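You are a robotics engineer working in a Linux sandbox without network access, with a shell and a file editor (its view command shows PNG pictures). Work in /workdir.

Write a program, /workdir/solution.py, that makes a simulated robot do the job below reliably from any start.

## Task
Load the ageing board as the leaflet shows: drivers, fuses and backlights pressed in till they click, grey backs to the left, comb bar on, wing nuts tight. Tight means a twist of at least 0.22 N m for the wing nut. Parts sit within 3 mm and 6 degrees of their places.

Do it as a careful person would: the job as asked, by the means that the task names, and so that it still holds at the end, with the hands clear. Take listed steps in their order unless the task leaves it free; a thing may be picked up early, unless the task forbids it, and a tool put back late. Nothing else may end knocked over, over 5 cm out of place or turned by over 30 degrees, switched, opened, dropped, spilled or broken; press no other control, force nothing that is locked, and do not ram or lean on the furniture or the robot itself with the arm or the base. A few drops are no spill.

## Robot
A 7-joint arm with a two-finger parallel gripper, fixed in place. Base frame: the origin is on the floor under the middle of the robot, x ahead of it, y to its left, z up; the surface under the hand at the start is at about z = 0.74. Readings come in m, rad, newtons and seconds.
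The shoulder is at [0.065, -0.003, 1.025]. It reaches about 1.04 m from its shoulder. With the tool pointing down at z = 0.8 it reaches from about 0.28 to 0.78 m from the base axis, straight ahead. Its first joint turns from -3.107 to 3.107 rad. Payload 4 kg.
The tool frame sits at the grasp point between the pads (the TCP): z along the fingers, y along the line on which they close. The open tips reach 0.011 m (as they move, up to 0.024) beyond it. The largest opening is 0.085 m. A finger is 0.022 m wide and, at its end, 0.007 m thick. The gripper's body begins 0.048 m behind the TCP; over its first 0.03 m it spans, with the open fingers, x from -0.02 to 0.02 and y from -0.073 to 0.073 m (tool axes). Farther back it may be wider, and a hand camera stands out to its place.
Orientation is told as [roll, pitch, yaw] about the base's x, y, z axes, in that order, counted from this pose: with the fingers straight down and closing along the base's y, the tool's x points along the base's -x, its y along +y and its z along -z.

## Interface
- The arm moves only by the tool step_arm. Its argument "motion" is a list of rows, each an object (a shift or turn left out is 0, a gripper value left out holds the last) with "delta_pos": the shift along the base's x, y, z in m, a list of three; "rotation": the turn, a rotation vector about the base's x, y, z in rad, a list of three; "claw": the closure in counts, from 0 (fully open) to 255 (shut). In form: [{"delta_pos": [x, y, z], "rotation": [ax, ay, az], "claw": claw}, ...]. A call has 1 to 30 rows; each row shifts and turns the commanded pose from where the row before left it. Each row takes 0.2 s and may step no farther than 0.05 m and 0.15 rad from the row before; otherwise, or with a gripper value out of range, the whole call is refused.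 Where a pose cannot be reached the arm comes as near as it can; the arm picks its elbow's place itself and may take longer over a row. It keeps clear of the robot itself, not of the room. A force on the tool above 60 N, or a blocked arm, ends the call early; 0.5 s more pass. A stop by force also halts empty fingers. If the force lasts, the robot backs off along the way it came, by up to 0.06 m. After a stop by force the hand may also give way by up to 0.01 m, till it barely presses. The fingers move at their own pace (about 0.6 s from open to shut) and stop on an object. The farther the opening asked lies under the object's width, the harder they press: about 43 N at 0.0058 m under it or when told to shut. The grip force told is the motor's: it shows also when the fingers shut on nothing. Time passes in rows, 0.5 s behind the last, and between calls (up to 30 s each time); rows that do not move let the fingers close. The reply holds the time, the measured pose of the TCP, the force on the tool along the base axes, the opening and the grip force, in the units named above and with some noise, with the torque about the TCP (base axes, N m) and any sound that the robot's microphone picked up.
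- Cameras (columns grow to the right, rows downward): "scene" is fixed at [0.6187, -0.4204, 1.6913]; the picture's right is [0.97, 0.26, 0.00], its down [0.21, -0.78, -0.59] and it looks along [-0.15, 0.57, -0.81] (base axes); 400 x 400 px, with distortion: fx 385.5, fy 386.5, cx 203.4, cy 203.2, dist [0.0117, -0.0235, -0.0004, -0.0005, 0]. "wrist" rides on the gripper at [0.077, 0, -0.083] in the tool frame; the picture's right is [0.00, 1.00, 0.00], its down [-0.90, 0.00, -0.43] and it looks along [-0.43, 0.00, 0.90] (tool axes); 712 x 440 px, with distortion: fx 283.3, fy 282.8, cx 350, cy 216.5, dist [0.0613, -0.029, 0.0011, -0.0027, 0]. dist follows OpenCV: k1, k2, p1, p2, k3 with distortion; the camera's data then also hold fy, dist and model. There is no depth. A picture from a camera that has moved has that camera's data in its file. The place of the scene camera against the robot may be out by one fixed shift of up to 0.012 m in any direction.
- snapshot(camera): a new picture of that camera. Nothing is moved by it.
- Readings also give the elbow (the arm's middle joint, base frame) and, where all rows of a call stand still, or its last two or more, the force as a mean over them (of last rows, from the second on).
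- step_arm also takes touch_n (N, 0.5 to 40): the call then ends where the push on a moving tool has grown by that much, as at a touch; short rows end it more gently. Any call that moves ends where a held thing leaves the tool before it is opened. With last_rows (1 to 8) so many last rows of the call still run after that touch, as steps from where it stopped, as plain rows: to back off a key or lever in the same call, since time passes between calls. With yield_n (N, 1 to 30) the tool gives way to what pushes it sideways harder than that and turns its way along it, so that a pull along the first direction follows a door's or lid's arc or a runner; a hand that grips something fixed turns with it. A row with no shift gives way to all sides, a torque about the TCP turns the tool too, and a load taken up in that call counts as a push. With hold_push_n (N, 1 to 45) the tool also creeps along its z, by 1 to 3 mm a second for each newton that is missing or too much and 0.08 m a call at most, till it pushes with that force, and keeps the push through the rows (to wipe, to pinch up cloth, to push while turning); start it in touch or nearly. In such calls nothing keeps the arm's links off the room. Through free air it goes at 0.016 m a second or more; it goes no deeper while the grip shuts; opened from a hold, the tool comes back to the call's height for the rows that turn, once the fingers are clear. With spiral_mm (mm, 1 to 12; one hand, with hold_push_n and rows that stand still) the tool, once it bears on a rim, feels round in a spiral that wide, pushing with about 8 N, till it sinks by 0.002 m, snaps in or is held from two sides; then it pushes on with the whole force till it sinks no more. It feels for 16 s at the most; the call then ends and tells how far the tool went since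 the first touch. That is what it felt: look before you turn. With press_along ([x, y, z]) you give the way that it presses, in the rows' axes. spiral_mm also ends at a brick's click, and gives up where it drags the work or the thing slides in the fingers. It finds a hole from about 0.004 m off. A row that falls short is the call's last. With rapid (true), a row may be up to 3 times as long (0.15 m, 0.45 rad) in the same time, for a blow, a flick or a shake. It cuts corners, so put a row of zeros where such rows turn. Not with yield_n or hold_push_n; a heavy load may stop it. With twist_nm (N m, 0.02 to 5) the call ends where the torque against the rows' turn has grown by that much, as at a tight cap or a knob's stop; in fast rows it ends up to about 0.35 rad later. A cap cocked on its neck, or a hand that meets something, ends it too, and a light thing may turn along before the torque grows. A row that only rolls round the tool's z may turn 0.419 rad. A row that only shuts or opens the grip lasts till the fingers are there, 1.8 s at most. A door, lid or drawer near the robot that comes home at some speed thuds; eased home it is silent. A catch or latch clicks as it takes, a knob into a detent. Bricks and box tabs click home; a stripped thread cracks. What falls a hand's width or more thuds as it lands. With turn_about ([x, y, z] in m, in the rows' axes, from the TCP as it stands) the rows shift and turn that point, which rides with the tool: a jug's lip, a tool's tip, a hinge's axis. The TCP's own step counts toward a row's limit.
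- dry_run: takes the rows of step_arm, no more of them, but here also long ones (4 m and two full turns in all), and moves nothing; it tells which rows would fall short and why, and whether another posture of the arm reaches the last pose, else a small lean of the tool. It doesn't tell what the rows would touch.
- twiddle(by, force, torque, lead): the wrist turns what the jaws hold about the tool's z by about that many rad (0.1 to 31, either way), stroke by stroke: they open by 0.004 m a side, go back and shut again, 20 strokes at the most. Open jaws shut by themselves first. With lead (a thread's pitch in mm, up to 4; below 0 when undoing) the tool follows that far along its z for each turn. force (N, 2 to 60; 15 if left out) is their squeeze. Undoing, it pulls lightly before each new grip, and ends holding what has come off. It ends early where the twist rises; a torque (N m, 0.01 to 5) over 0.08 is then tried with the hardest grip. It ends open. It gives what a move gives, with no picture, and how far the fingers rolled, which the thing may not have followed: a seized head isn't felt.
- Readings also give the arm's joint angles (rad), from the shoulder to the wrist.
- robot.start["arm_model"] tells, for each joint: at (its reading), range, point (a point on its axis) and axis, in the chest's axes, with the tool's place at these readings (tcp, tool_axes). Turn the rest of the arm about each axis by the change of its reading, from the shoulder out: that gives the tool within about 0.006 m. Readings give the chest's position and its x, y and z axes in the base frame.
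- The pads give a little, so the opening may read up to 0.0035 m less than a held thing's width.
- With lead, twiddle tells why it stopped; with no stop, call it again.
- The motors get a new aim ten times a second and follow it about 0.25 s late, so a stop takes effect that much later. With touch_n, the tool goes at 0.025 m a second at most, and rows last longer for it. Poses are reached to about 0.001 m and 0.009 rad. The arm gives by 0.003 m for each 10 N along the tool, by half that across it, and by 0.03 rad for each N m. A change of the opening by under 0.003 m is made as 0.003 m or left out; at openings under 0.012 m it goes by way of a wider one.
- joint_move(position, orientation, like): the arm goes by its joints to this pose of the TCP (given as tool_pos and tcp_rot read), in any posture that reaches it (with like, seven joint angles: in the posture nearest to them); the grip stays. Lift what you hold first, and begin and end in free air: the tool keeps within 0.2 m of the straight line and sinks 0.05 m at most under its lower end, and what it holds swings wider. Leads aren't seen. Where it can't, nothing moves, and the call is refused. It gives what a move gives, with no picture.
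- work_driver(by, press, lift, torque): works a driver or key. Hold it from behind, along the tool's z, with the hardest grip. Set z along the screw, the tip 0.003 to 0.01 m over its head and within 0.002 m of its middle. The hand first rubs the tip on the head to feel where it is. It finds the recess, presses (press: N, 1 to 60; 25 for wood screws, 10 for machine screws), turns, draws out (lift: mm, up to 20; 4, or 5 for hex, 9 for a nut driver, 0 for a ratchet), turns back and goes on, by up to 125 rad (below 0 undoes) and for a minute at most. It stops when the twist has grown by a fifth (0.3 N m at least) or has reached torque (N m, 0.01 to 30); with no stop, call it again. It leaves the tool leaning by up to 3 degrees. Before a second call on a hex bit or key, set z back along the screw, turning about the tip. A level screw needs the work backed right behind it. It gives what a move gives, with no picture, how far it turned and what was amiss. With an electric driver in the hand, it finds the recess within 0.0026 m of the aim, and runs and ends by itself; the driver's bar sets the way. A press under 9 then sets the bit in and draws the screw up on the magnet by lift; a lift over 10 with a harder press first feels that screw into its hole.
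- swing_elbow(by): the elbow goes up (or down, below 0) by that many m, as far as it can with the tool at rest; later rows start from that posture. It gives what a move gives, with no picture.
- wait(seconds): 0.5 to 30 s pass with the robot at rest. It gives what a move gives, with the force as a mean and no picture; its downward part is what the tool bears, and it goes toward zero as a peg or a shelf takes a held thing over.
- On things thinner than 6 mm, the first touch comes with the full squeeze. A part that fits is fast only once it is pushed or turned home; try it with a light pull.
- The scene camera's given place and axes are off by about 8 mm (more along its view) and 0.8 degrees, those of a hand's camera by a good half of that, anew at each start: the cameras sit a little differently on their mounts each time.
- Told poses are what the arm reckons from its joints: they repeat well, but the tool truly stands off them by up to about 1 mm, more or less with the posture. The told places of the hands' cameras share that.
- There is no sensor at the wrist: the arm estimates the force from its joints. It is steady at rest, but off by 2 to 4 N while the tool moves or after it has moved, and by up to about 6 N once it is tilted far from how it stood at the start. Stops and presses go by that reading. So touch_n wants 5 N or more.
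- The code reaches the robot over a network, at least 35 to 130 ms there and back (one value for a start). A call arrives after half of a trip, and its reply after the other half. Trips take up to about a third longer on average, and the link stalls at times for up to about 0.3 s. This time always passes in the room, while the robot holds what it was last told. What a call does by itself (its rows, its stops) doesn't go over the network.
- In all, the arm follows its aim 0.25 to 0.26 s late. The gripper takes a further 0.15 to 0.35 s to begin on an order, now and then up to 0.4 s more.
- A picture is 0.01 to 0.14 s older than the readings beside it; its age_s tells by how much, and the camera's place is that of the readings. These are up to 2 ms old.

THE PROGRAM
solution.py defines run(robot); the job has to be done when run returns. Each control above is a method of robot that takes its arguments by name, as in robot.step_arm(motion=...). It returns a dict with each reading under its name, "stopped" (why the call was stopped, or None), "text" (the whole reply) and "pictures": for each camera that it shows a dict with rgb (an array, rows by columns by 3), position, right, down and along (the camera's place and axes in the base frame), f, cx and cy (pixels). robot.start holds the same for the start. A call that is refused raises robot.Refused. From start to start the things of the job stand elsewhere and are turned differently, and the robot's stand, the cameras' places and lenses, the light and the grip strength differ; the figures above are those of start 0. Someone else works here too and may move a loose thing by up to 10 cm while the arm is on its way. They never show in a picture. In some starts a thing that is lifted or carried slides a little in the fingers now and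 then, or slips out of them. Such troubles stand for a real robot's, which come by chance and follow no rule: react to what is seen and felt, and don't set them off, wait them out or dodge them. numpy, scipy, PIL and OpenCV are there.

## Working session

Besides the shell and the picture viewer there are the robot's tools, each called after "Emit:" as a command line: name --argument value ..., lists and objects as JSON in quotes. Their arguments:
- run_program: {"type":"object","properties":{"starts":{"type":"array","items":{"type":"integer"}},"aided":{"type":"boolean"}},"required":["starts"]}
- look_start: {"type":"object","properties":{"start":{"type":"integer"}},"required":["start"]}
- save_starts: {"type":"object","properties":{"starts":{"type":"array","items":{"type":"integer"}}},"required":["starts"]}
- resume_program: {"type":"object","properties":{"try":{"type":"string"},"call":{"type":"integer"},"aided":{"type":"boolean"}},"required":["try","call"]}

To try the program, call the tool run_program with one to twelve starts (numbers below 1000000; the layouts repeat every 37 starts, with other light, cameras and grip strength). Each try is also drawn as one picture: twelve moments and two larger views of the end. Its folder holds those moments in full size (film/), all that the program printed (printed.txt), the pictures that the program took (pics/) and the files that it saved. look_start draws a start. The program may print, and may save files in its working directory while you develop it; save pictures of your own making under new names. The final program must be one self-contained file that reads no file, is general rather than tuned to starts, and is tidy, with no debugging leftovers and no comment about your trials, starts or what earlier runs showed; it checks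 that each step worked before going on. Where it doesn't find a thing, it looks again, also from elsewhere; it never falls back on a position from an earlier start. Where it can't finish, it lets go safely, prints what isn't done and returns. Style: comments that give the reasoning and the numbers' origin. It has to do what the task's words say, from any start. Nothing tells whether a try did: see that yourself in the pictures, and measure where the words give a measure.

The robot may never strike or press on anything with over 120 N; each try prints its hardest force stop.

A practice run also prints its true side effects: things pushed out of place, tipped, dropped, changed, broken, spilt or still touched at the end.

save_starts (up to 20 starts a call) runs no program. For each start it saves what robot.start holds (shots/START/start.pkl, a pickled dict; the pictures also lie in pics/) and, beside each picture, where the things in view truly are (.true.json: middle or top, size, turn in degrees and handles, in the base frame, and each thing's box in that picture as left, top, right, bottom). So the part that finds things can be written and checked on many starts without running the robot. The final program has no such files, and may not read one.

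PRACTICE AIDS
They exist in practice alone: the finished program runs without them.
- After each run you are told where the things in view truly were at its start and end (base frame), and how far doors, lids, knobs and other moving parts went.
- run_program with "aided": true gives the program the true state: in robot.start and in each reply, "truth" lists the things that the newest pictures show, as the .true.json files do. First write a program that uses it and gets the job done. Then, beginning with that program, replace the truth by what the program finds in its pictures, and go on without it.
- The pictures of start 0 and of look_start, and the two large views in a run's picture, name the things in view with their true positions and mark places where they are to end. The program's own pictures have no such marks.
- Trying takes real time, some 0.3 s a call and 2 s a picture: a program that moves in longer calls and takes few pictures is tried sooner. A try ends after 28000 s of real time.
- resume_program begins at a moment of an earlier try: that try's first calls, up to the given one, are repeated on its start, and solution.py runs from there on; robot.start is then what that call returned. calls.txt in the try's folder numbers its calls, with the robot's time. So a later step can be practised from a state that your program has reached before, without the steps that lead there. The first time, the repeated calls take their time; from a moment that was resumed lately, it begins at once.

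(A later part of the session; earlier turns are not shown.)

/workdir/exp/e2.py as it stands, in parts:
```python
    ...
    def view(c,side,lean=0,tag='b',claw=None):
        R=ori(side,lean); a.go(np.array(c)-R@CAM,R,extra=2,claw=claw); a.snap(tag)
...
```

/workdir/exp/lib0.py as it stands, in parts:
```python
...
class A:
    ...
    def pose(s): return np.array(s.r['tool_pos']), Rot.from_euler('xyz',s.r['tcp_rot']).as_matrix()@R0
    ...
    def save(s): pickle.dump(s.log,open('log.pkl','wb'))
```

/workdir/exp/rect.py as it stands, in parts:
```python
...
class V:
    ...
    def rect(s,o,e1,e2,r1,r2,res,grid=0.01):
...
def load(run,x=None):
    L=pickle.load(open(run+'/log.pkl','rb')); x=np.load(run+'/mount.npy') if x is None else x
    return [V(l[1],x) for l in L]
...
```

View /workdir/v/a.png

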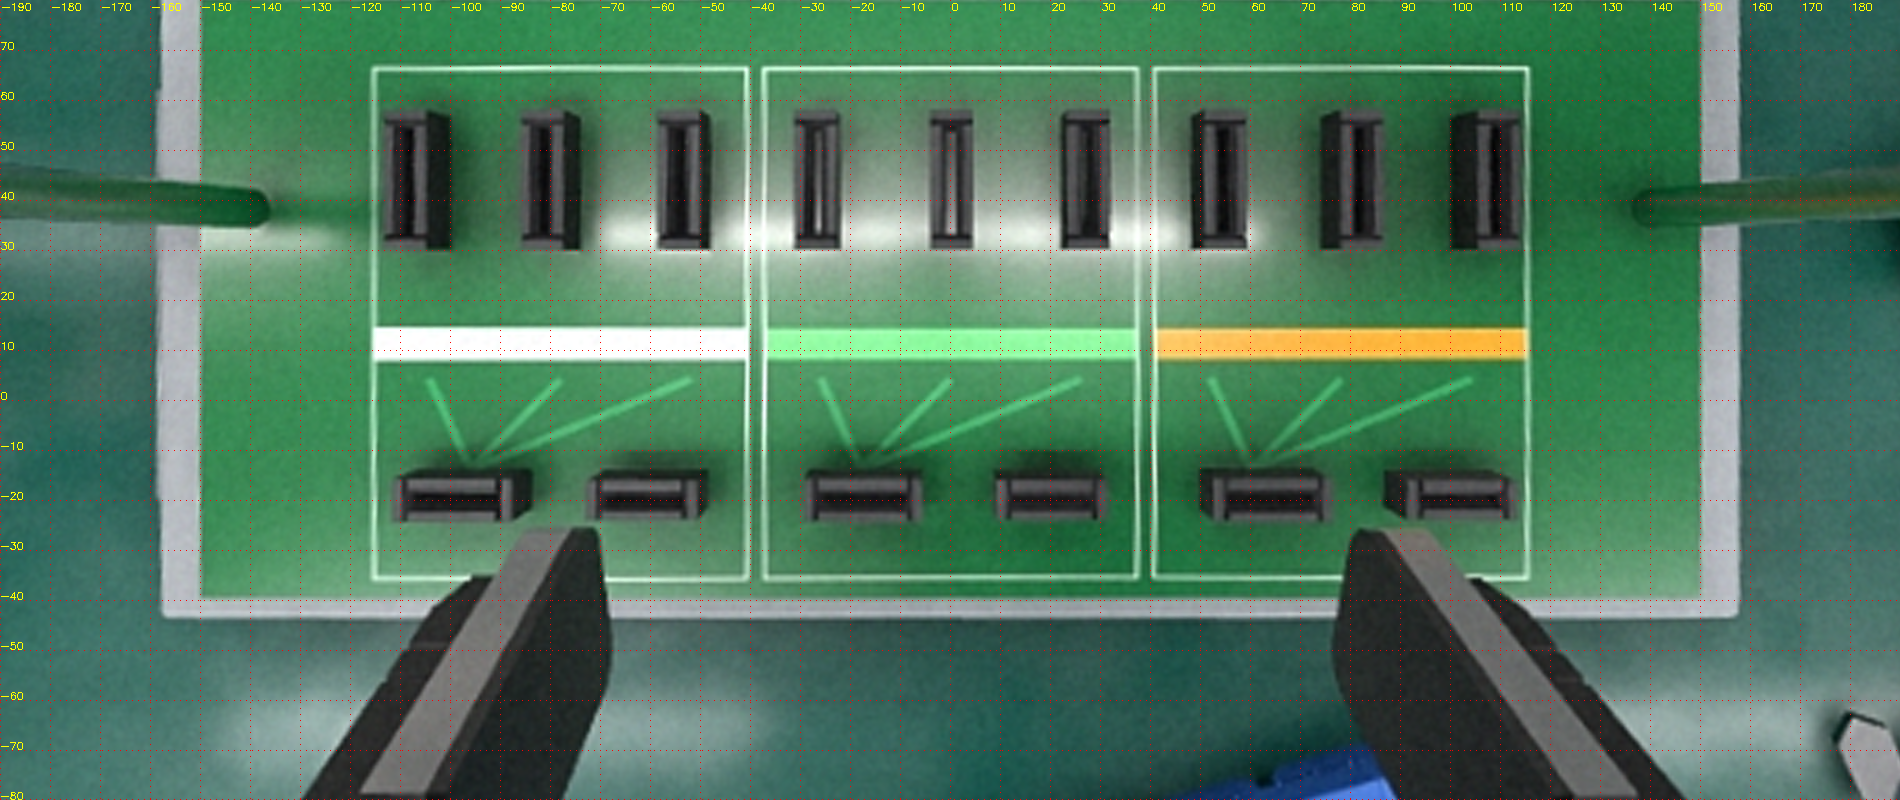

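```bash
cd /workdir && cat > src/10_geom.py <<'EOF'
import cv2
import numpy as np
from scipy.optimize import least_squares
from scipy.spatial.transform import Rotation

MM = 1e-3
DEG = np.pi / 180
EX, EY, UP = np.eye(3)


# ---------------------------------------------------------------- geometry

def turn(vector):
    """The rotation matrix of a rotation vector."""
    return cv2.Rodrigues(np.asarray(vector, float))[0]


def turn_between(a, b):
    """The rotation vector (base axes) that takes orientation a to orientation b."""
    return Rotation.from_matrix(b @ a.T).as_rotvec()


def unit(v):
    return np.asarray(v, float) / (np.linalg.norm(v) + 1e-12)


def level(v):
    """The horizontal unit vector under v."""
    return unit([v[0], v[1], 0.0])


def heading(angle):
    return np.array([np.cos(angle), np.sin(angle), 0.0])


def bearing(v):
    return float(np.arctan2(v[1], v[0]))


def wrap(angle, period=2 * np.pi):
    return (angle + period / 2) % period - period / 2


class Pose:
    """A rigid frame: origin p and axes R (columns). pose(x) maps points out of the frame."""

    def __init__(self, p=(0, 0, 0), R=np.eye(3)):
        self.p, self.R = np.array(p, float), np.array(R, float)

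    def __call__(self, points):
        return np.asarray(points, float) @ self.R.T + self.p

    def __matmul__(self, other):
        return Pose(self(other.p), self.R @ other.R)

    def inv(self):
        return Pose(-self.R.T @ self.p, self.R.T)

    def shifted(self, d):
        return Pose(self.p + d, self.R)

    def nudged(self, x):
        """Shifted by x[:3] and turned by x[3:6] about its origin, both in the outer axes."""
        return Pose(self.p + x[:3], turn(x[3:6]) @ self.R)

    def turned(self, vector, about):
        R = turn(vector)
        return Pose(about + R @ (self.p - about), R @ self.R)

    @property
    def x(self):
        return self.R[:, 0]

    @property
    def y(self):
        return self.R[:, 1]

    @property
    def z(self):
        return self.R[:, 2]


def flat_pose(p, yaw):
    return Pose(p, turn(UP * yaw))


def box(xs, ys, zs):
    """The corners of a box whose limits are given in mm."""
    return np.array([[x, y, z] for x in xs for y in ys for z in zs], float) * MM


def rod(x, y, zs, radius, sides=20):
    """The corners of an upright prism that stands for a cylinder (mm)."""
    a = np.arange(sides) * 2 * np.pi / sides
    return np.array([[x + radius * np.cos(t), y + radius * np.sin(t), z] for z in zs for t in a]) * MM
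EOF
cat > src/20_fit.py <<'EOF'


# ---------------------------------------------------------------- pictures and model fitting

class View:
    """One picture with its camera. `told` is the camera's pose as the robot gives it."""

    def __init__(self, picture, mount=Pose()):
        self.rgb = np.asarray(picture["rgb"], np.float32)[:, :, :3]
        self.soft = cv2.GaussianBlur(self.rgb, (0, 0), 0.6)
        axes = np.column_stack([picture["right"], picture["down"], picture["along"]])
        self.told = Pose(picture["position"], Rotation.from_matrix(axes).as_matrix())
        self.pose = self.told @ mount
        self.f = np.array([picture["f"], picture.get("fy", picture["f"])], float)
        self.c = np.array([picture["cx"], picture["cy"]], float)
        self.dist = np.array(picture.get("dist", np.zeros(5)), float)
        self.hidden = np.zeros(self.rgb.shape[:2], bool)

    def lens(self, points):
        """Pixels of points in the camera's frame (OpenCV's lens model)."""
        depth = np.maximum(points[..., 2], 1e-3)
        a, b = np.clip(points[..., 0] / depth, -2, 2), np.clip(points[..., 1] / depth, -2, 2)
        r = np.minimum(a * a + b * b, 2.6)      # beyond the picture's corners the polynomial folds back
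        k1, k2, p1, p2, k3 = self.dist
        g = 1 + r * (k1 + r * (k2 + r * k3))
        return np.stack([a * g + 2 * p1 * a * b + p2 * (r + 2 * a * a),
                         b * g + 2 * p2 * a * b + p1 * (r + 2 * b * b)], -1) * self.f + self.c

    def pixels(self, points):
        return self.lens(self.pose.inv()(points))

    def sees(self, px, margin=2):
        h, w = self.hidden.shape
        col, row = np.rint(px[..., 0]).astype(int), np.rint(px[..., 1]).astype(int)
        inside = (col >= margin) & (col < w - margin) & (row >= margin) & (row < h - margin)
        return inside & ~self.hidden[np.clip(row, 0, h - 1), np.clip(col, 0, w - 1)]

    def sample(self, px, image=None):
        px = np.asarray(px, np.float32)
        flat = px.reshape(-1, px.shape[-2], 2) if px.ndim > 1 else px.reshape(1, 1, 2)
        out = cv2.remap(self.soft if image is None else image, flat[..., 0], flat[..., 1],
                        cv2.INTER_LINEAR, borderMode=cv2.BORDER_REPLICATE)
        return out.reshape(px.shape[:-1] + out.shape[2:])

    def rays(self, px):
        K = np.array([[self.f[0], 0, self.c[0]], [0, self.f[1], self.c[1]], [0, 0, 1]])
        n = cv2.undistortPoints(np.asarray(px, float).reshape(-1, 1, 2), K, self.dist)[:, 0]
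        return np.column_stack([n, np.ones(len(n))]) @ self.pose.R.T

    def on_plane(self, px, z):
        d = self.rays(px)
        return self.pose.p + d * ((z - self.pose.p[2]) / np.minimum(d[:, 2], -1e-3))[:, None]


# What tells a solid from its surroundings: weights on red, green and blue whose sum is
# higher inside. ANY takes whatever change of colour is the strongest.
BRIGHT, DARK = np.array([0.4, 0.3, 0.3]), np.array([-0.25, -0.5, -0.25])
GREENER, REDDER, BLUER = np.array([-0.5, 1, -0.5]), np.array([1.0, -1, 0]), np.array([-0.3, -0.7, 1])
ANY = np.zeros(3)


class Model:
    """A thing as a list of convex solids (corners, contrast, role).

    Roles: "solid" shows its outline and hides the outlines of other solids, "face" is a flat
    mark that hides nothing, "line" is a thin bright loop, and "screen" only hides.
    """

    def __init__(self, solids):
        self.corners = np.vstack([s[0] for s in solids])
        ends = np.cumsum([len(s[0]) for s in solids])
        self.solids = [(np.arange(e - len(s[0]), e), s[1], s[2]) for s, e in zip(solids, ends)]


def outline(view, model, seen, spacing):
    """Points on the model's outline as (corner, next corner, share, solid); `seen` are the
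    model's corners in the camera's frame."""
    flat = (seen[:, :2] / np.maximum(seen[:, 2:], 1e-3) * view.f).astype(np.float32)
    hulls = [ids[cv2.convexHull(flat[ids], returnPoints=False)[:, 0]] if seen[ids, 2].min() > 0.02 else None
             for ids, _, _ in model.solids]
    rows = []
    for k, hull in enumerate(hulls):
        if hull is None or model.solids[k][2] == "screen":
            continue
        after = np.roll(hull, -1)
        lengths = np.linalg.norm(flat[after] - flat[hull], axis=1)
        ends = np.cumsum(lengths)
        at = np.arange(spacing / 2, min(ends[-1], 6000), spacing)
        side = np.searchsorted(ends, at)
        share = 1 - (ends[side] - at) / np.maximum(lengths[side], 1e-6)
        # Blur rounds a sharp corner, so points within 1.5 px of one are left out.
        keep = (np.minimum(share, 1 - share) * lengths[side] > 1.5) | (len(hull) > 9)
        rows.append(np.column_stack([hull[side], after[side], share, np.full(len(at), k)])[keep])
    rows = np.vstack(rows) if rows else np.zeros((0, 4))
    i, j, t, owner = rows[:, 0].astype(int), rows[:, 1].astype(int), rows[:, 2:3], rows[:, 3].astype(int)
    points = seen[i] * (1 - t) + seen[j] * t
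    spots = points[:, :2] / points[:, 2:] * view.f
    keep = np.ones(len(t), bool)
    for k, hull in enumerate(hulls):
        if hull is not None and model.solids[k][2] in ("solid", "screen") and len(hull) > 2:
            a = flat[hull]
            d = np.roll(a, -1, axis=0) - a
            out = np.column_stack([d[:, 1], -d[:, 0]]) / (np.linalg.norm(d, axis=1, keepdims=True) + 1e-9)
            keep &= (owner == k) | ((spots @ out.T - (a * out).sum(1)).max(1) > 1.0)
    return i[keep], j[keep], t[keep], owner[keep]


def find_edges(view, model, seen, reach, spacing, least):
    """Looks up to `reach` px across the outline for the edge that belongs there.

    Returns the outline points where one of at least `least` grey levels per px was found, with
    their normals and the edges' pixels, and the number of outline points in view.
    """
    i, j, t, owner = outline(view, model, seen, spacing)
    points = seen[i] * (1 - t) + seen[j] * t
    px = view.lens(points)
    along = view.lens(points + 1e-3 * (seen[j] - seen[i])) - px
    along /= np.linalg.norm(along, axis=1, keepdims=True) + 1e-12
    normal = np.column_stack([along[:, 1], -along[:, 0]])
    ok = view.sees(px + 2 * normal) & view.sees(px - 2 * normal)
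    i, j, t, owner, px, along, normal = (a[ok] for a in (i, j, t, owner, px, along, normal))
    if not len(px):
        return (i, j, t, normal, px), 0
    steps = np.arange(-reach - 2, reach + 2.01, 0.5)
    across = px[:, None] + steps[None, :, None] * normal[:, None]
    colour = np.mean([view.sample(across + s * along[:, None]) for s in (-1, 0, 1)], axis=0)
    weights = np.array([s[1] for s in model.solids])[owner]
    is_line = np.array([s[2] == "line" for s in model.solids])[owner]
    drop = (colour[:, 2:-6] + colour[:, 3:-5] - colour[:, 5:-3] - colour[:, 6:-2]) / 3
    ridge = colour[:, 4:-4] - (colour[:, 1:-7] + colour[:, 7:-1]) / 2
    score = np.einsum("nsc,nc->ns", np.where(is_line[:, None, None], ridge, drop), weights)
    score = np.where(weights.any(1)[:, None], score, np.linalg.norm(drop, axis=2) / np.sqrt(2))
    steps = steps[4:-4]
    peak = np.zeros_like(score)
    peak[:, 1:-1] = score[:, 1:-1] * ((score[:, 1:-1] >= score[:, :-2]) & (score[:, 1:-1] > score[:, 2:]))
    best = np.clip(np.argmax(peak * (1 - 0.5 * (steps / reach) ** 2), axis=1), 1, len(steps) - 2)
    n = np.arange(len(px))
    before, top, after = score[n, best - 1], score[n, best], score[n, best + 1]
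    offset = steps[best] + 0.25 * np.clip((before - after) / np.minimum(before - 2 * top + after, -1e-6), -1, 1)
    edge = px + offset[:, None] * normal
    ok = (peak[n, best] > least) & view.sees(edge + 2 * normal) & view.sees(edge - 2 * normal)
    return (i[ok], j[ok], t[ok], normal[ok], edge[ok]), len(px)


def fit(views, model, place, sigma, reaches, start=None, spacing=4.0, least=4.0):
    """Fits the numbers x of place(x, k), the model's corners as camera k sees them, to the edges.

    sigma is how far each number is expected to lie from 0. Returns x and the share of the
    visible outline that ends within 1 px of an edge.
    """
    sigma = np.asarray(sigma, float)
    x = np.zeros(len(sigma)) if start is None else np.array(start, float)
    share = 0.0
    for reach in reaches:
        found = [find_edges(v, model, place(x, k), reach, spacing, least) for k, v in enumerate(views)]

        def misses(x):
            parts = []
            for k, ((i, j, t, normal, edge), _) in enumerate(found):
                seen = place(x, k)
                parts.append(((views[k].lens(seen[i] * (1 - t) + seen[j] * t) - edge) * normal).sum(1))
            return np.concatenate(parts)

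        miss = misses(x)
        if len(miss) < 6:
            return x, 0.0
        slope = np.column_stack([(misses(x + d) - miss) / 0.01 for d in np.diag(sigma * 0.01)])
        step = np.zeros(len(x))
        for scale in np.geomspace(reach / 2, max(reach / 8, 0.4), 6):
            # Cauchy weights drop edges that belong to something else. Neighbouring points
            # share their errors, so each counts as if good to 1 px only.
            weight = 1 / (1 + ((miss + slope @ step) / scale) ** 2)
            step = -np.linalg.solve(slope.T @ (slope * weight[:, None]) + np.eye(len(x)),
                                    slope.T @ (miss * weight) + x / sigma)
        x = x + step * sigma
        share = (np.abs(miss + slope @ step) < 1).sum() / max(sum(n for _, n in found), 1)
    return x, share


def fit_pose(views, model, guess, sigma, reaches, **options):
    """Fits a rigid model's pose; sigma holds three shifts and three turns in the base axes."""
    eyes = [v.pose.inv() for v in views]
    x, share = fit(views, model, lambda x, k: (eyes[k] @ guess.nudged(x))(model.corners),
                   sigma, reaches, **options)
    return guess.nudged(x), share
EOF
cat > exp/dev.py <<'EOF'
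import pickle,glob,sys
for f in sorted(glob.glob('/workdir/src/*.py')): exec(compile(open(f).read(),f,'exec'))
np.set_printoptions(suppress=True,linewidth=170,precision=3)
def loadlog(run): return pickle.load(open(f'/workdir/runs/{run}/log.pkl','rb'))
def draw(view,model,seen,s=2,crop=None,col=(0,0,255),im=None):
    if im is None: im=cv2.resize(view.rgb[:,:,::-1].astype('u1'),None,fx=s,fy=s,interpolation=cv2.INTER_CUBIC)
    i,j,t,o=outline(view,model,seen,1.5)
    px=view.lens(seen[i]*(1-t)+seen[j]*t)
    for p in px:
        q=np.rint((p+0.5)*s-0.5).astype(int)
        if 0<=q[0]<im.shape[1] and 0<=q[1]<im.shape[0]: im[q[1],q[0]]=col
    if crop:
        c=(view.lens(seen).mean(0)*s).astype(int); im=cv2.copyMakeBorder(im,crop,crop,crop,crop,0)
        c=np.clip(c,0,[im.shape[1]-2*crop,im.shape[0]-2*crop]); im=im[c[1]:c[1]+2*crop,c[0]:c[0]+2*crop]
    return im
def montage(ims,cols,out='/workdir/v/a.png'):
    h=max(i.shape[0] for i in ims); w=max(i.shape[1] for i in ims)
    ims=[cv2.copyMakeBorder(i,0,h-i.shape[0],0,w-i.shape[1],0) for i in ims]
    cols=min(cols,len(ims))
    while len(ims)%cols: ims.append(np.zeros_like(ims[0]))
    cv2.imwrite(out,np.vstack([np.hstack(ims[i:i+cols]) for i in range(0,len(ims),cols)]))
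EOF
cat > /tmp/t.py <<'EOF'
exec(open('/workdir/exp/dev.py').read())
L=loadlog('005_start6')
m0=np.load('runs/005_start6/mount.npy')
ids=list(range(13))+[21]
Vs=[View(L[i][1]) for i in ids]
for v in Vs: v.hidden[262:,:265]=True; v.hidden[262:,455:]=True; v.hidden[420:]=True
names='pcbu pcbv zp zw z0 z1 s0 s1 bp bv bw bl bh du dv dw dl dh fu fv fw fl fh'.split()
d0=np.array([150,60,78,37.5,-55,47,-12,-6,26,22,4,13,12,-17,-36,11,4,10,20,-36,10.5,4,10.])
def solids(d):
    g=dict(zip(names,d)); globals().update(g)
    S=[(box((-pcbu,pcbu),(-pcbv,pcbv),(0,)),GREENER,'face')]
    for k in(-1,0,1):
        S.append((box((k*zp-zw,k*zp+zw),(z0,z1),(0,)),BRIGHT,'line'))
        S.append((box((k*zp-zw,k*zp+zw),(s0,s1),(0,)),BRIGHT,'face'))
        S.append((box((k*zp+du-dw,k*zp+du+dw),(dv-dl,dv+dl),(0,dh)),DARK,'solid'))
        S.append((box((k*zp+fu-fw,k*zp+fu+fw),(fv-fl,fv+fl),(0,fh)),DARK,'solid'))
    for k in range(-4,5): S.append((box((k*bp-bw,k*bp+bw),(bv-bl,bv+bl),(0,bh)),DARK,'solid'))
    return S
model=Model(solids(d0)); nd=len(d0); n=len(Vs)
B=flat_pose([0.49,-0.1,0.7615],-np.pi/2)
import functools
@functools.lru_cache(100)
def corners(t): return np.vstack([s[0] for s in solids(d0+np.array(t))])
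def place(x,k):
    mount=Pose().nudged(m0+x[6:12]); e=x[12+nd+6*k:18+nd+6*k]
    cam=Vs[k].told.nudged(e)@mount
    return (cam.inv()@B.nudged(x[:6]))(corners(tuple(x[12:12+nd])))
sig=np.r_[[5e-3]*3,1e-3,1e-3,0.02,[5e-3]*3,[0.01]*3,[2]*nd,np.tile([0.3e-3]*3+[1e-3]*3,n)]
x,sh=fit(Vs,model,place,sig,[8,6,4,3,2,2],spacing=5)
print(sh,B.nudged(x[:6]).p*1e3,x[3:6]*1e3,'mount',(m0+x[6:12])*1e3)
print(dict(zip(names,np.round(d0+x[12:12+nd],2).tolist())))
print(x[12+nd:].reshape(-1,6)*1e3)
for k in range(n):
    (i,j,t,nn,e),_=find_edges(Vs[k],model,place(x,k),2,4,4); s=place(x,k); r=((Vs[k].lens(s[i]*(1-t)+s[j]*t)-e)*nn).sum(1); print(round(float(np.median(np.abs(r))),2),end=' ')
cv2.imwrite('v/a.png',draw(Vs[10],model,place(x,10),2.6)[60:760])
np.save('runs/005_start6/mount2.npy',m0+x[6:12])
EOF
time python3 /tmp/t.py
```

```text
0.8905468191565404 [490.277 -99.937 761.471] [-0.205 -0.035  0.58 ] mount [-5.717  0.79  -0.724 -7.534 -2.58  -4.408]
{'pcbu': 149.86, 'pcbv': 59.91, 'zp': 77.97, 'zw': 37.25, 'z0': -55.86, 'z1': 45.89, 's0': -12.26, 's1': -5.96, 'bp': 26.01, 'bv': 22.26, 'bw': 4.16, 'bl': 12.58, 'bh': 7.39, 'du': -16.98, 'dv': -37.07, 'dw': 11.24, 'dl': 3.26, 'dh': 9.46, 'fu': 19.02, 'fv': -37.02, 'fw': 10.52, 'fl': 2.87, 'fh': 9.94}
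[[-0.015  0.     0.135  0.1    0.115 -0.079]
 [-0.016  0.12  -0.047 -0.116 -0.098 -0.086]
 [ 0.058 -0.067  0.041  0.158 -0.219 -0.258]
 [-0.037 -0.041  0.005 -0.082  0.14   0.196]
 [-0.035  0.02  -0.046  0.077  0.107  0.078]
 [ 0.024 -0.134 -0.121 -0.157 -0.033  0.047]
 [ 0.039 -0.007  0.077 -0.065 -0.149 -0.246]
 [-0.177  0.029 -0.037 -0.03   0.474  0.446]
 [-0.015  0.015 -0.05   0.013  0.059 -0.053]
 [-0.053 -0.106  0.245 -0.302  0.17   0.05 ]
 [ 0.144 -0.009 -0.004  0.277  0.107  0.127]
 [ 0.098  0.076 -0.049  0.198 -0.274 -0.083]
 [-0.029  0.036 -0.131 -0.056  0.092 -0.093]
 [ 0.014  0.07  -0.017  0.235 -0.094 -0.069]]
0.1 0.11 0.08 0.09 0.09 0.08 0.11 0.07 0.07 0.1 0.1 0.1 0.08 0.12 
real	0m2.522s
user	0m3.199s
sys	0m0.235s
```

View /workdir/v/a.png

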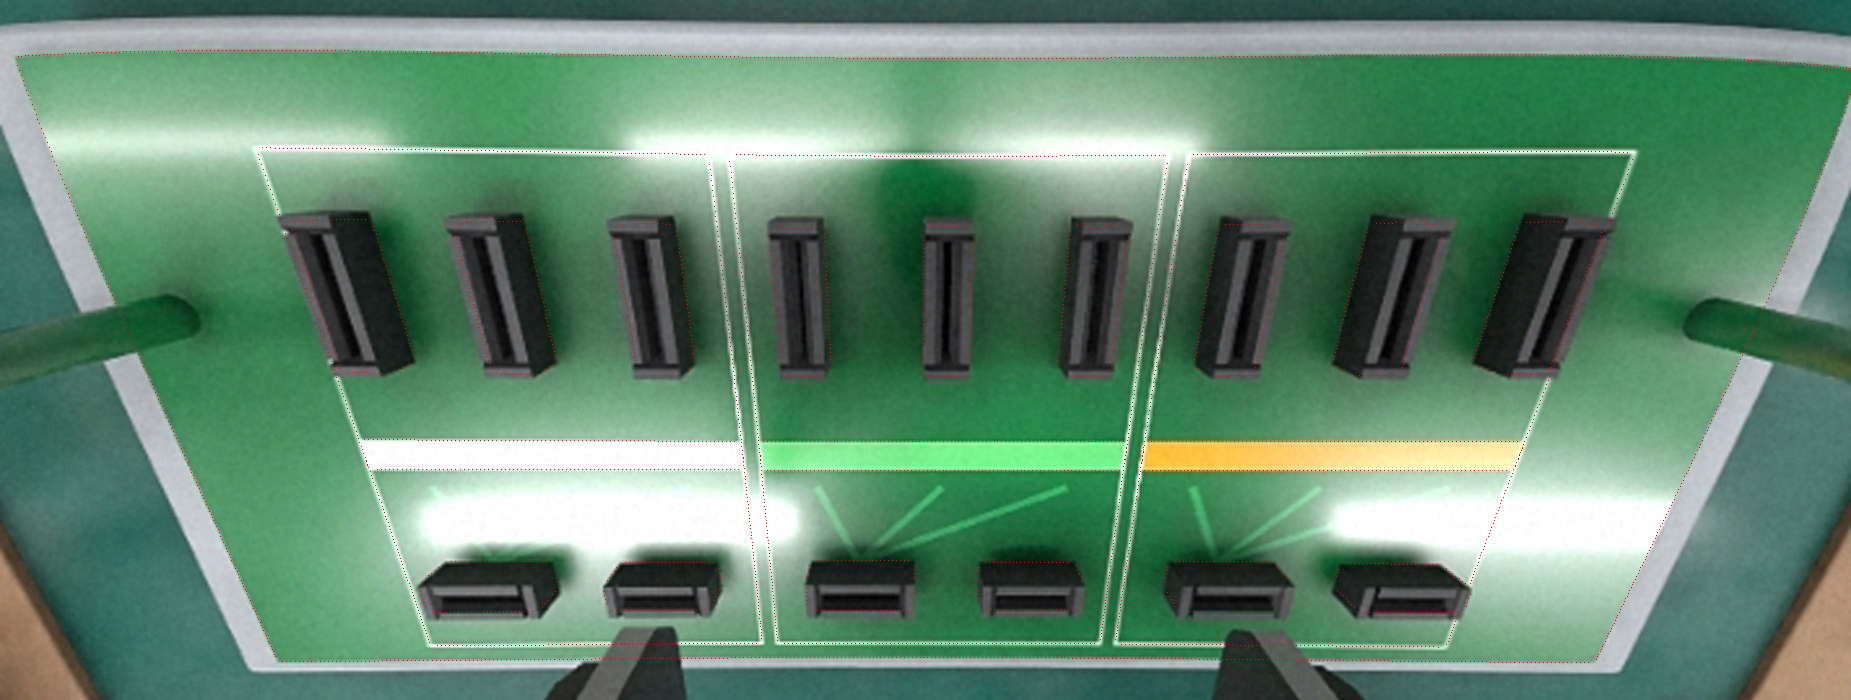

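```bash
cd /workdir && cat > /tmp/t.py <<'EOF'
import sys; sys.path.insert(0,'exp')
from rect import *
Vs=load('runs/005_start6',np.load('runs/005_start6/mount2.npy'))
U=(0,-1,0);W=(1,0,0)
a=Vs[13].rect([0.47,-0.405,0.744],U,W,(-0.1,0.1),(-0.12,0.13),0.00027)
b=Vs[22].rect([0.47,0.22,0.744],U,W,(-0.12,0.12),(-0.12,0.13),0.00027)
cv2.imwrite('v/a.png',np.hstack([a,b]))
P='runs/005_start6/l/'
def cr(i,x,y,w,h,s): return cv2.resize(cv2.imread(P+'%03d.png'%i)[y:y+h,x:x+w],None,fx=s,fy=s,interpolation=cv2.INTER_CUBIC)
r1=np.hstack([cr(14,140,0,160,100,4),cr(15,320,255,160,100,4),cr(16,305,165,160,100,4)])
r2=np.hstack([cr(3,10,50,160,100,4),cr(16,430,10,160,100,4),cr(20,590,100,120,100,4),cr(18,210,50,40,100,4)])
cv2.imwrite('v/b.png',np.vstack([r1,r2]))
EOF
python3 /tmp/t.py
```

```text
(no output)
```

View /workdir/v/a.png

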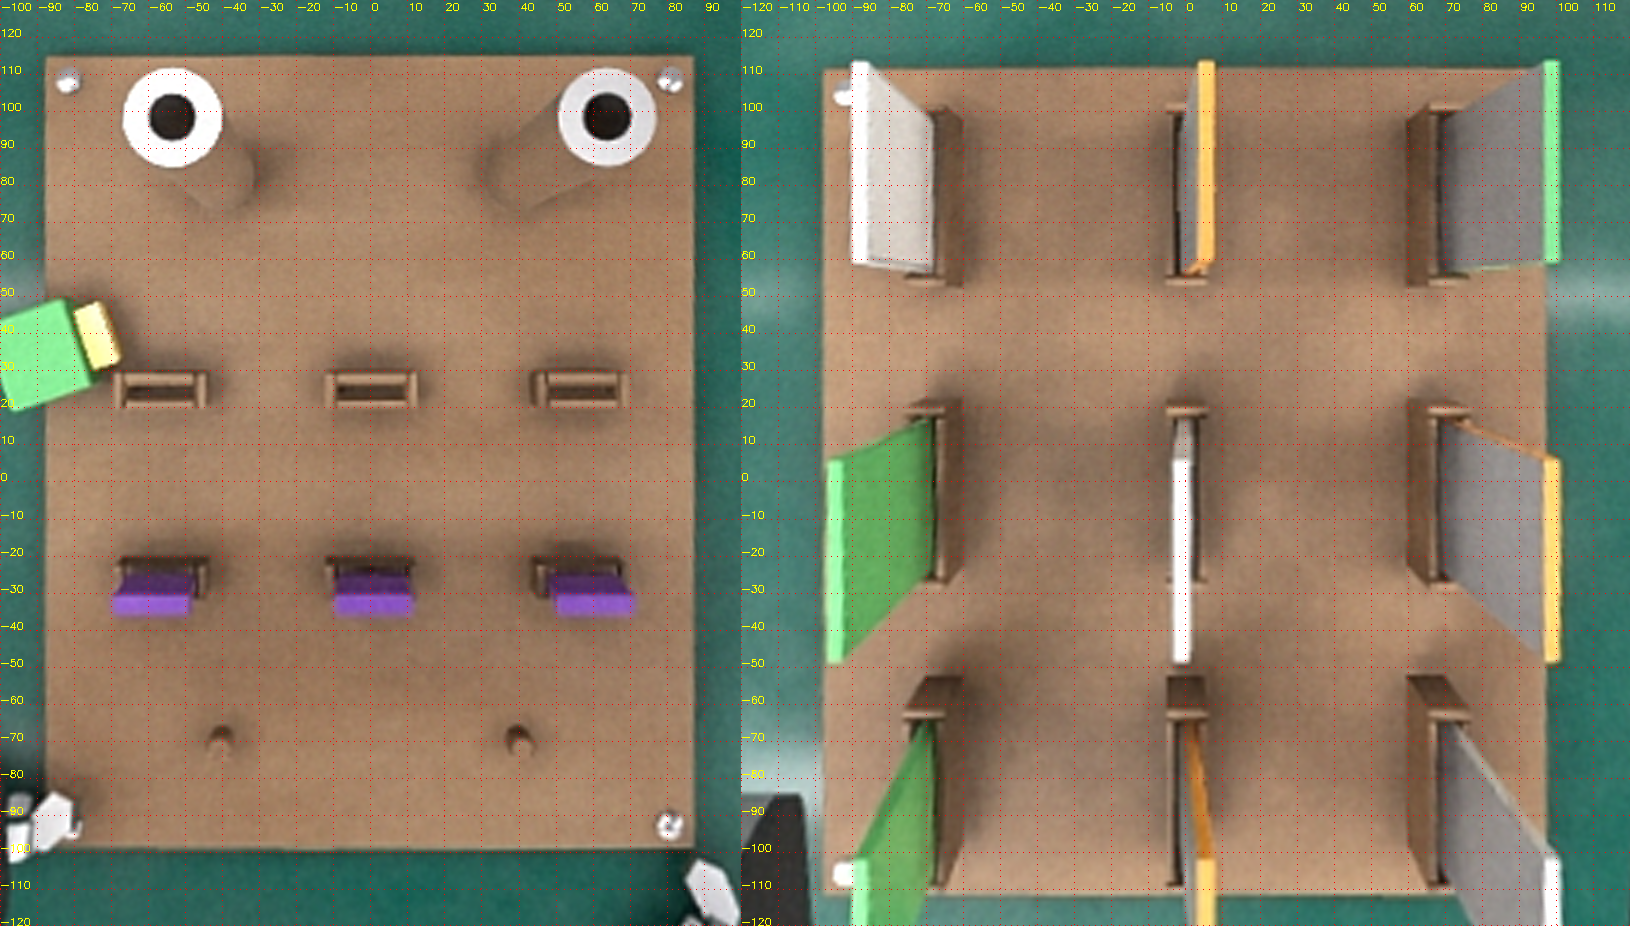

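View /workdir/v/b.png

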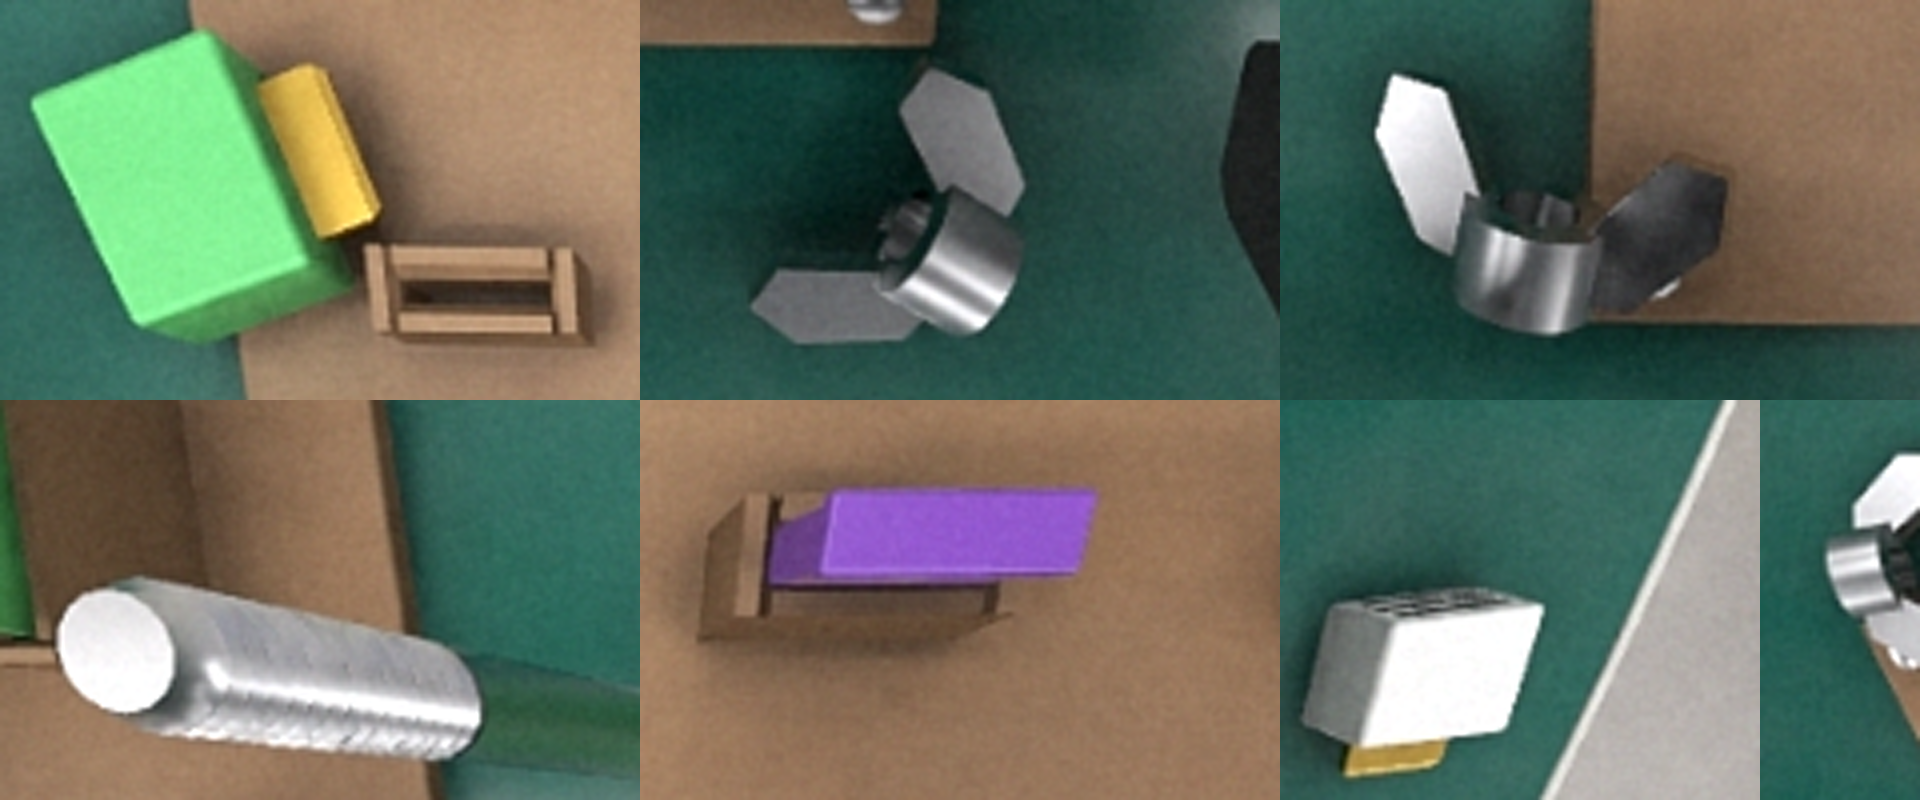

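```bash
cd /workdir && cat >> exp/dev.py <<'EOF'
import functools
def shapefit(Vs,solids,dims,P0,psig,reaches,dsig=1.5,crop=None,s=3,least=4,spacing=2.5,show=None):
    names=list(dims); d0=np.array([dims[k] for k in names],float)
    S=lambda d: solids(type('o',(),dict(zip(names,d))))
    model=Model(S(d0)); nd=len(d0)
    @functools.lru_cache(100)
    def corners(t): return np.vstack([s[0] for s in S(d0+np.array(t))])
    def place(x,k): return (Vs[k].pose.nudged(x[6+nd+6*k:12+nd+6*k]).inv()@P0.nudged(x[:6]))(corners(tuple(x[6:6+nd])))
    sig=np.r_[psig,[dsig]*nd,np.tile([0.1e-3]*3+[0.3e-3]*3,len(Vs))]
    x,sh=fit(Vs,model,place,sig,reaches,spacing=spacing,least=least)
    P=P0.nudged(x[:6]); print('share %.2f'%sh,P.p*1e3,'eul',Rotation.from_matrix(P.R).as_euler('ZYX',degrees=True),dict(zip(names,np.round(d0+x[6:6+nd],2).tolist())))
    return [draw(Vs[k],model,place(x,k),s,crop) for k in (show or range(len(Vs)))],P
def mkviews(L,ids,m):
    Vs=[View(L[i][1],Pose().nudged(m)) for i in ids]
    for v in Vs: v.hidden[262:,:265]=True; v.hidden[262:,455:]=True; v.hidden[420:]=True
    return Vs
EOF
cat > /tmp/t.py <<'EOF'
exec(open('/workdir/exp/dev.py').read())
L=loadlog('005_start6'); m=np.load('runs/005_start6/mount2.npy')
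tiny=1e-6; FL=[2e-3,2e-3,1e-3,tiny,tiny,0.01]; FIX=[tiny]*6; Y=-np.pi/2
out=[]
print('board sockets')
def S(d):
    r=[]
    for k in(-1,0,1):
        for u,w,l,h,w2,l2 in((-17,d.dw,d.dl,d.dh,d.dw2,d.dl2),(19,d.fw,d.fl,d.fh,d.fw2,d.fl2)):
            c=78*k+u; r.append((np.vstack([box((c-w,c+w),(d.dv-l,d.dv+l),(0,)),box((c-w2,c+w2),(d.dv-l2,d.dv+l2),(h,))]),DARK,'solid'))
    for k in range(-4,5): r.append((np.vstack([box((26*k-d.bw,26*k+d.bw),(d.bv-d.bl,d.bv+d.bl),(0,)),box((26*k-d.bw2,26*k+d.bw2),(d.bv-d.bl2,d.bv+d.bl2),(d.bh,))]),DARK,'solid'))
    return r
B=flat_pose([0.49028,-0.09994,0.76147],Y+0.0005)
i,_=shapefit(mkviews(L,range(13),m),S,dict(dv=-37,dw=11,dl=3,dh=10,dw2=11.5,dl2=3.5,fw=10.5,fl=2.8,fh=10,fw2=11,fl2=3.3,bv=22,bw=4,bl=12.6,bh=11,bw2=4,bl2=13),B,FIX,[5,4,3,2,2],show=[10],crop=200); out+=i
print('studs')
def S(d): return [(np.vstack([rod(s*d.u,d.v,(d.z0,d.z1),d.r),rod(s*d.u,d.v,(d.z2,),d.r2)]),ANY,'solid') for s in(-1,1)]
Vs=mkviews(L,[0,2,3,5,6,8,12,13,22],m)
sys.path.insert(0,'exp'); import rect
R=rect.load('runs/005_start6',m)
print(B.inv()(rect.tri([(R[3],(38.8,112.5)),(R[22],(1838/1848*1992/0.7-3*712-8,0))][:1]+[(R[12],(79,97))])[0])*1e3)
i,_=shapefit(Vs,S,dict(u=140,v=22,z0=88,z1=107,z2=109,r=4,r2=3),B,FIX,[10,8,5,4,3,2,2],dsig=4,show=[2]); out+=[i[0][150:550,0:400]]
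print('plate')
def S(d):
    r=[(box((-d.w,d.w),(-d.l,d.l),(-4,0)),REDDER,'face')]
    r+=[(rod(s*d.tu,d.tv,(d.th,),d.tr),BRIGHT,'face') for s in(-1,1)]+[(rod(s*d.tu,d.tv,(d.th,),d.hr),DARK,'face') for s in(-1,1)]
    r+=[(rod(s*d.pu,d.pv,(0,d.ph),d.pr),ANY,'face') for s in(-1,1)]
    r+=[(box((s*d.hu-d.hw,s*d.hu+d.hw),(d.hv-d.hl,d.hv+d.hl),(0,d.hh)),ANY,'face') for s in(-1,0,1)]
    return r
i,P=shapefit(mkviews(L,range(13,21),m),S,dict(w=87.5,l=107.5,tu=40,tv=74.5,th=82,tr=9,hr=4.3,pu=40,pv=-76.5,ph=8,pr=3,hu=55,hw=12,hv=18,hl=4.3,hh=9),flat_pose([0.4775,-0.405,0.744],Y),FL,[6,4,3,2,2],show=[1],crop=200); out+=i
print('fuse')
for y in(-0.35,-0.405,-0.46):
  i,_=shapefit(mkviews(L,range(13,21),m),lambda d:[(box((-d.w,d.w),(-d.t,d.t),(-d.h,d.h)),np.array([0,-1,1.]),'solid')],dict(w=9.5,t=2.5,h=6),Pose([0.4445,y,0.761],turn(EY*-8*DEG)@turn(UP*Y)),[2e-3]*3+[0.02,0.1,0.02],[6,4,3,2,2],show=[3],crop=200)
out+=i
print('rack')
def S(d):
    r=[(box((-d.w,d.w),(-d.l,d.l),(-4,0)),REDDER,'face')]
    r+=[(box((a*d.pu-d.hw,a*d.pu+d.hw),(b*d.pv-d.hl,b*d.pv+d.hl),(0,d.hh)),DARK,'face') for a in(-1,0,1) for b in(-1,0,1)]
    r+=[(box((a*d.pu-3,a*d.pu+3),(b*d.pv-19,b*d.pv+19),(30,85)),DARK,'screen') for a in(-1,0,1) for b in(-1,0,1)]
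    return r
i,P=shapefit(mkviews(L,[22,23,24,25,0,12],m),S,dict(w=97.5,l=111.5,pu=65,pv=75,hw=4.5,hl=22,hh=28),flat_pose([0.47,0.22,0.744],Y),FL,[6,4,3,2,2],dsig=3,show=[2],crop=200); out+=i
print('driver')
def S(d): return [(box((-d.w,d.w),(-d.t,d.t),(-d.h,d.h)),ANY,'solid'),(box((-d.bw,d.bw),(-d.bt,d.bt),(-d.h-d.bh,-d.h)),ANY,'solid')]
def lying(p,yaw): return Pose(p,turn(UP*yaw*DEG)@turn(EX*np.pi/2))
for p,yaw,ids in(([0.506,-0.319,0.751],-161,[13,14,18,19,20,12]),([0.609,-0.23,0.747],-172,[1,4,5,8,19]),([0.287,-0.402,0.747],8,[14,17,18,19,20])):
  best=None
  for fl in(0,180):
    i,P=shapefit(mkviews(L,ids,m),S,dict(w=12,t=7,h=11,bw=8,bt=1,bh=8),lying(p,yaw+fl),[3e-3,3e-3,1e-3,0.02,0.02,0.1],[10,8,6,4,3,2,2],show=[1],crop=200,s=4,dsig=1)
    if yaw==-161: out+=i
print('nut')
def S(d):
    w=[(d.r0,d.z0),(d.r1,d.z1),(d.r2,d.z2),(d.r3,d.z3),(d.r4,d.z4),(d.r5,d.z5)]
    return [(rod(0,0,(0,d.h),d.r),ANY,'solid')]+[(np.array([[s*a,t,b] for a,b in w for t in(-d.t,d.t)])*MM,ANY,'solid') for s in(-1,1)]
def world(i,px,z): return View(L[i][1],Pose().nudged(m)).on_plane([px],z)[0]
o=world(15,(320+(1005-640)/4,255+295/4),0.748); t1=world(15,(320+(930-640)/4,255+65/4),0.748); t2=world(15,(320+(752-640)/4,255+308/4),0.748)
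zz=unit((t1+t2)/2-o); xx=unit(np.cross(UP,zz)); print(o,np.linalg.norm(t1-t2))
P0=Pose(o,np.column_stack([xx,np.cross(zz,xx),zz]))
dims=dict(r=8,h=10,t=1.5,r0=7,z0=1,r1=12,z1=3,r2=19,z2=14,r3=17.5,z3=20,r4=12,z4=19,r5=6,z5=9)
i,P=shapefit(mkviews(L,[15,17,19,13,20,21],m),S,dims,P0,[3e-3,3e-3,2e-3,0.2,0.2,0.1],[10,8,6,4,3,2,2],show=[0,1,2],crop=200,s=5,dsig=1.5); out+=i; print(P.R)
print('bar')
def S(d): return [(box((-d.l,d.l),(-d.w,d.w),(0,d.h)),BLUER,'face')]+[(rod(s*d.u,0,(d.h,),d.r),DARK,'face') for s in(-1,1)]
i,P=shapefit(mkviews(L,[4,6,7,9,21,25,16,17],m),S,dict(l=153,w=12,h=14,u=140,r=4.5),flat_pose([0.344,-0.072,0.74],-74*DEG),FL,[6,4,3,2,2],show=[6]); out+=[i[0][450:850,200:600]]
montage(out,4)
EOF
time python3 /tmp/t.py
```

```text
board sockets
share 0.75 [490.28 -99.94 761.47] eul [-89.971  -0.      0.   ] {'dv': -37.01, 'dw': 11.36, 'dl': 3.21, 'dh': 9.92, 'dw2': 9.48, 'dl2': 3.17, 'fw': 10.57, 'fl': 2.87, 'fh': 10.08, 'fw2': 10.38, 'fl2': 2.81, 'bv': 22.9, 'bw': 4.15, 'bl': 13.25, 'bh': 7.38, 'bw2': 4.24, 'bl2': 12.07}
studs
[-139.809   18.064  105.646]
share 0.90 [490.28 -99.94 761.47] eul [-89.971  -0.      0.   ] {'u': 140.03, 'v': 17.96, 'z0': 86.33, 'z1': 103.85, 'z2': 111.5, 'r': 3.98, 'r2': 0.11}
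plate
share 0.90 [ 477.848 -404.896  743.604] eul [-89.951  -0.     -0.   ] {'w': 87.87, 'l': 107.32, 'tu': 39.93, 'tv': 74.37, 'th': 82.39, 'tr': 9.09, 'hr': 4.43, 'pu': 40.09, 'pv': -77.47, 'ph': 5.0, 'pr': 3.52, 'hu': 54.94, 'hw': 9.82, 'hv': 18.31, 'hl': 3.56, 'hh': 10.63}
fuse
share 0.83 [ 444.493 -349.989  760.276] eul [-90.006   0.095   8.517] {'w': 9.07, 't': 2.29, 'h': 6.87}
share 0.83 [ 444.38  -405.057  759.955] eul [-89.711   0.132   6.567] {'w': 9.11, 't': 2.54, 'h': 6.63}
share 0.98 [ 444.414 -459.851  760.216] eul [-90.222  -0.096   6.702] {'w': 9.31, 't': 2.58, 'h': 6.36}
rack
share 0.83 [470.049 220.333 743.874] eul [-89.979  -0.     -0.   ] {'w': 97.81, 'l': 111.78, 'pu': 65.15, 'pv': 74.95, 'hw': 5.38, 'hl': 22.57, 'hh': 18.15}
driver
share 0.95 [ 504.799 -318.942  750.643] eul [-160.955   -0.354   90.067] {'w': 11.7, 't': 6.63, 'h': 10.76, 'bw': 8.04, 'bt': 0.54, 'bh': 7.91}
share 0.85 [ 505.639 -321.213  756.189] eul [18.589  0.253 89.949] {'w': 11.08, 't': 2.26, 'h': 7.24, 'bw': 11.48, 'bt': 0.95, 'bh': 6.01}
share 0.80 [ 611.64  -230.271  746.602] eul [-171.703    0.225   89.717] {'w': 9.38, 't': 6.95, 'h': 10.74, 'bw': 8.77, 'bt': 1.0, 'bh': 7.98}
share 0.69 [ 611.657 -231.022  747.262] eul [ 8.042 -0.134 89.925] {'w': 9.94, 't': 5.85, 'h': 10.17, 'bw': 7.39, 'bt': 0.16, 'bh': 6.73}
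share 0.99 [ 288.    -402.397  746.827] eul [ 8.165 -0.248 90.185] {'w': 11.73, 't': 6.59, 'h': 10.85, 'bw': 7.68, 'bt': 0.46, 'bh': 8.35}
share 0.80 [ 288.233 -402.376  747.079] eul [-171.877    0.114   90.478] {'w': 11.78, 't': 6.49, 'h': 10.73, 'bw': 7.88, 'bt': 0.59, 'bh': 6.48}
nut
[ 0.341 -0.502  0.748] 0.036727425495966456
share 0.87 [ 344.859 -499.142  749.628] eul [148.054   0.735  90.552] {'r': 5.73, 'h': 5.65, 't': 0.06, 'r0': 8.04, 'z0': 2.61, 'r1': 12.24, 'z1': 3.6, 'r2': 19.34, 'z2': 13.61, 'r3': 18.16, 'z3': 20.73, 'r4': 11.89, 'z4': 20.62, 'r5': 6.67, 'z5': 11.8}
[[-0.848 -0.006  0.529]
 [ 0.529  0.015  0.848]
 [-0.013  1.    -0.01 ]]
bar
share 0.88 [343.73  -72.309 739.825] eul [-73.8  -0.   -0. ] {'l': 153.0, 'w': 12.0, 'h': 13.52, 'u': 139.99, 'r': 4.7}
real	0m4.295s
user	0m6.064s
sys	0m0.431s
```

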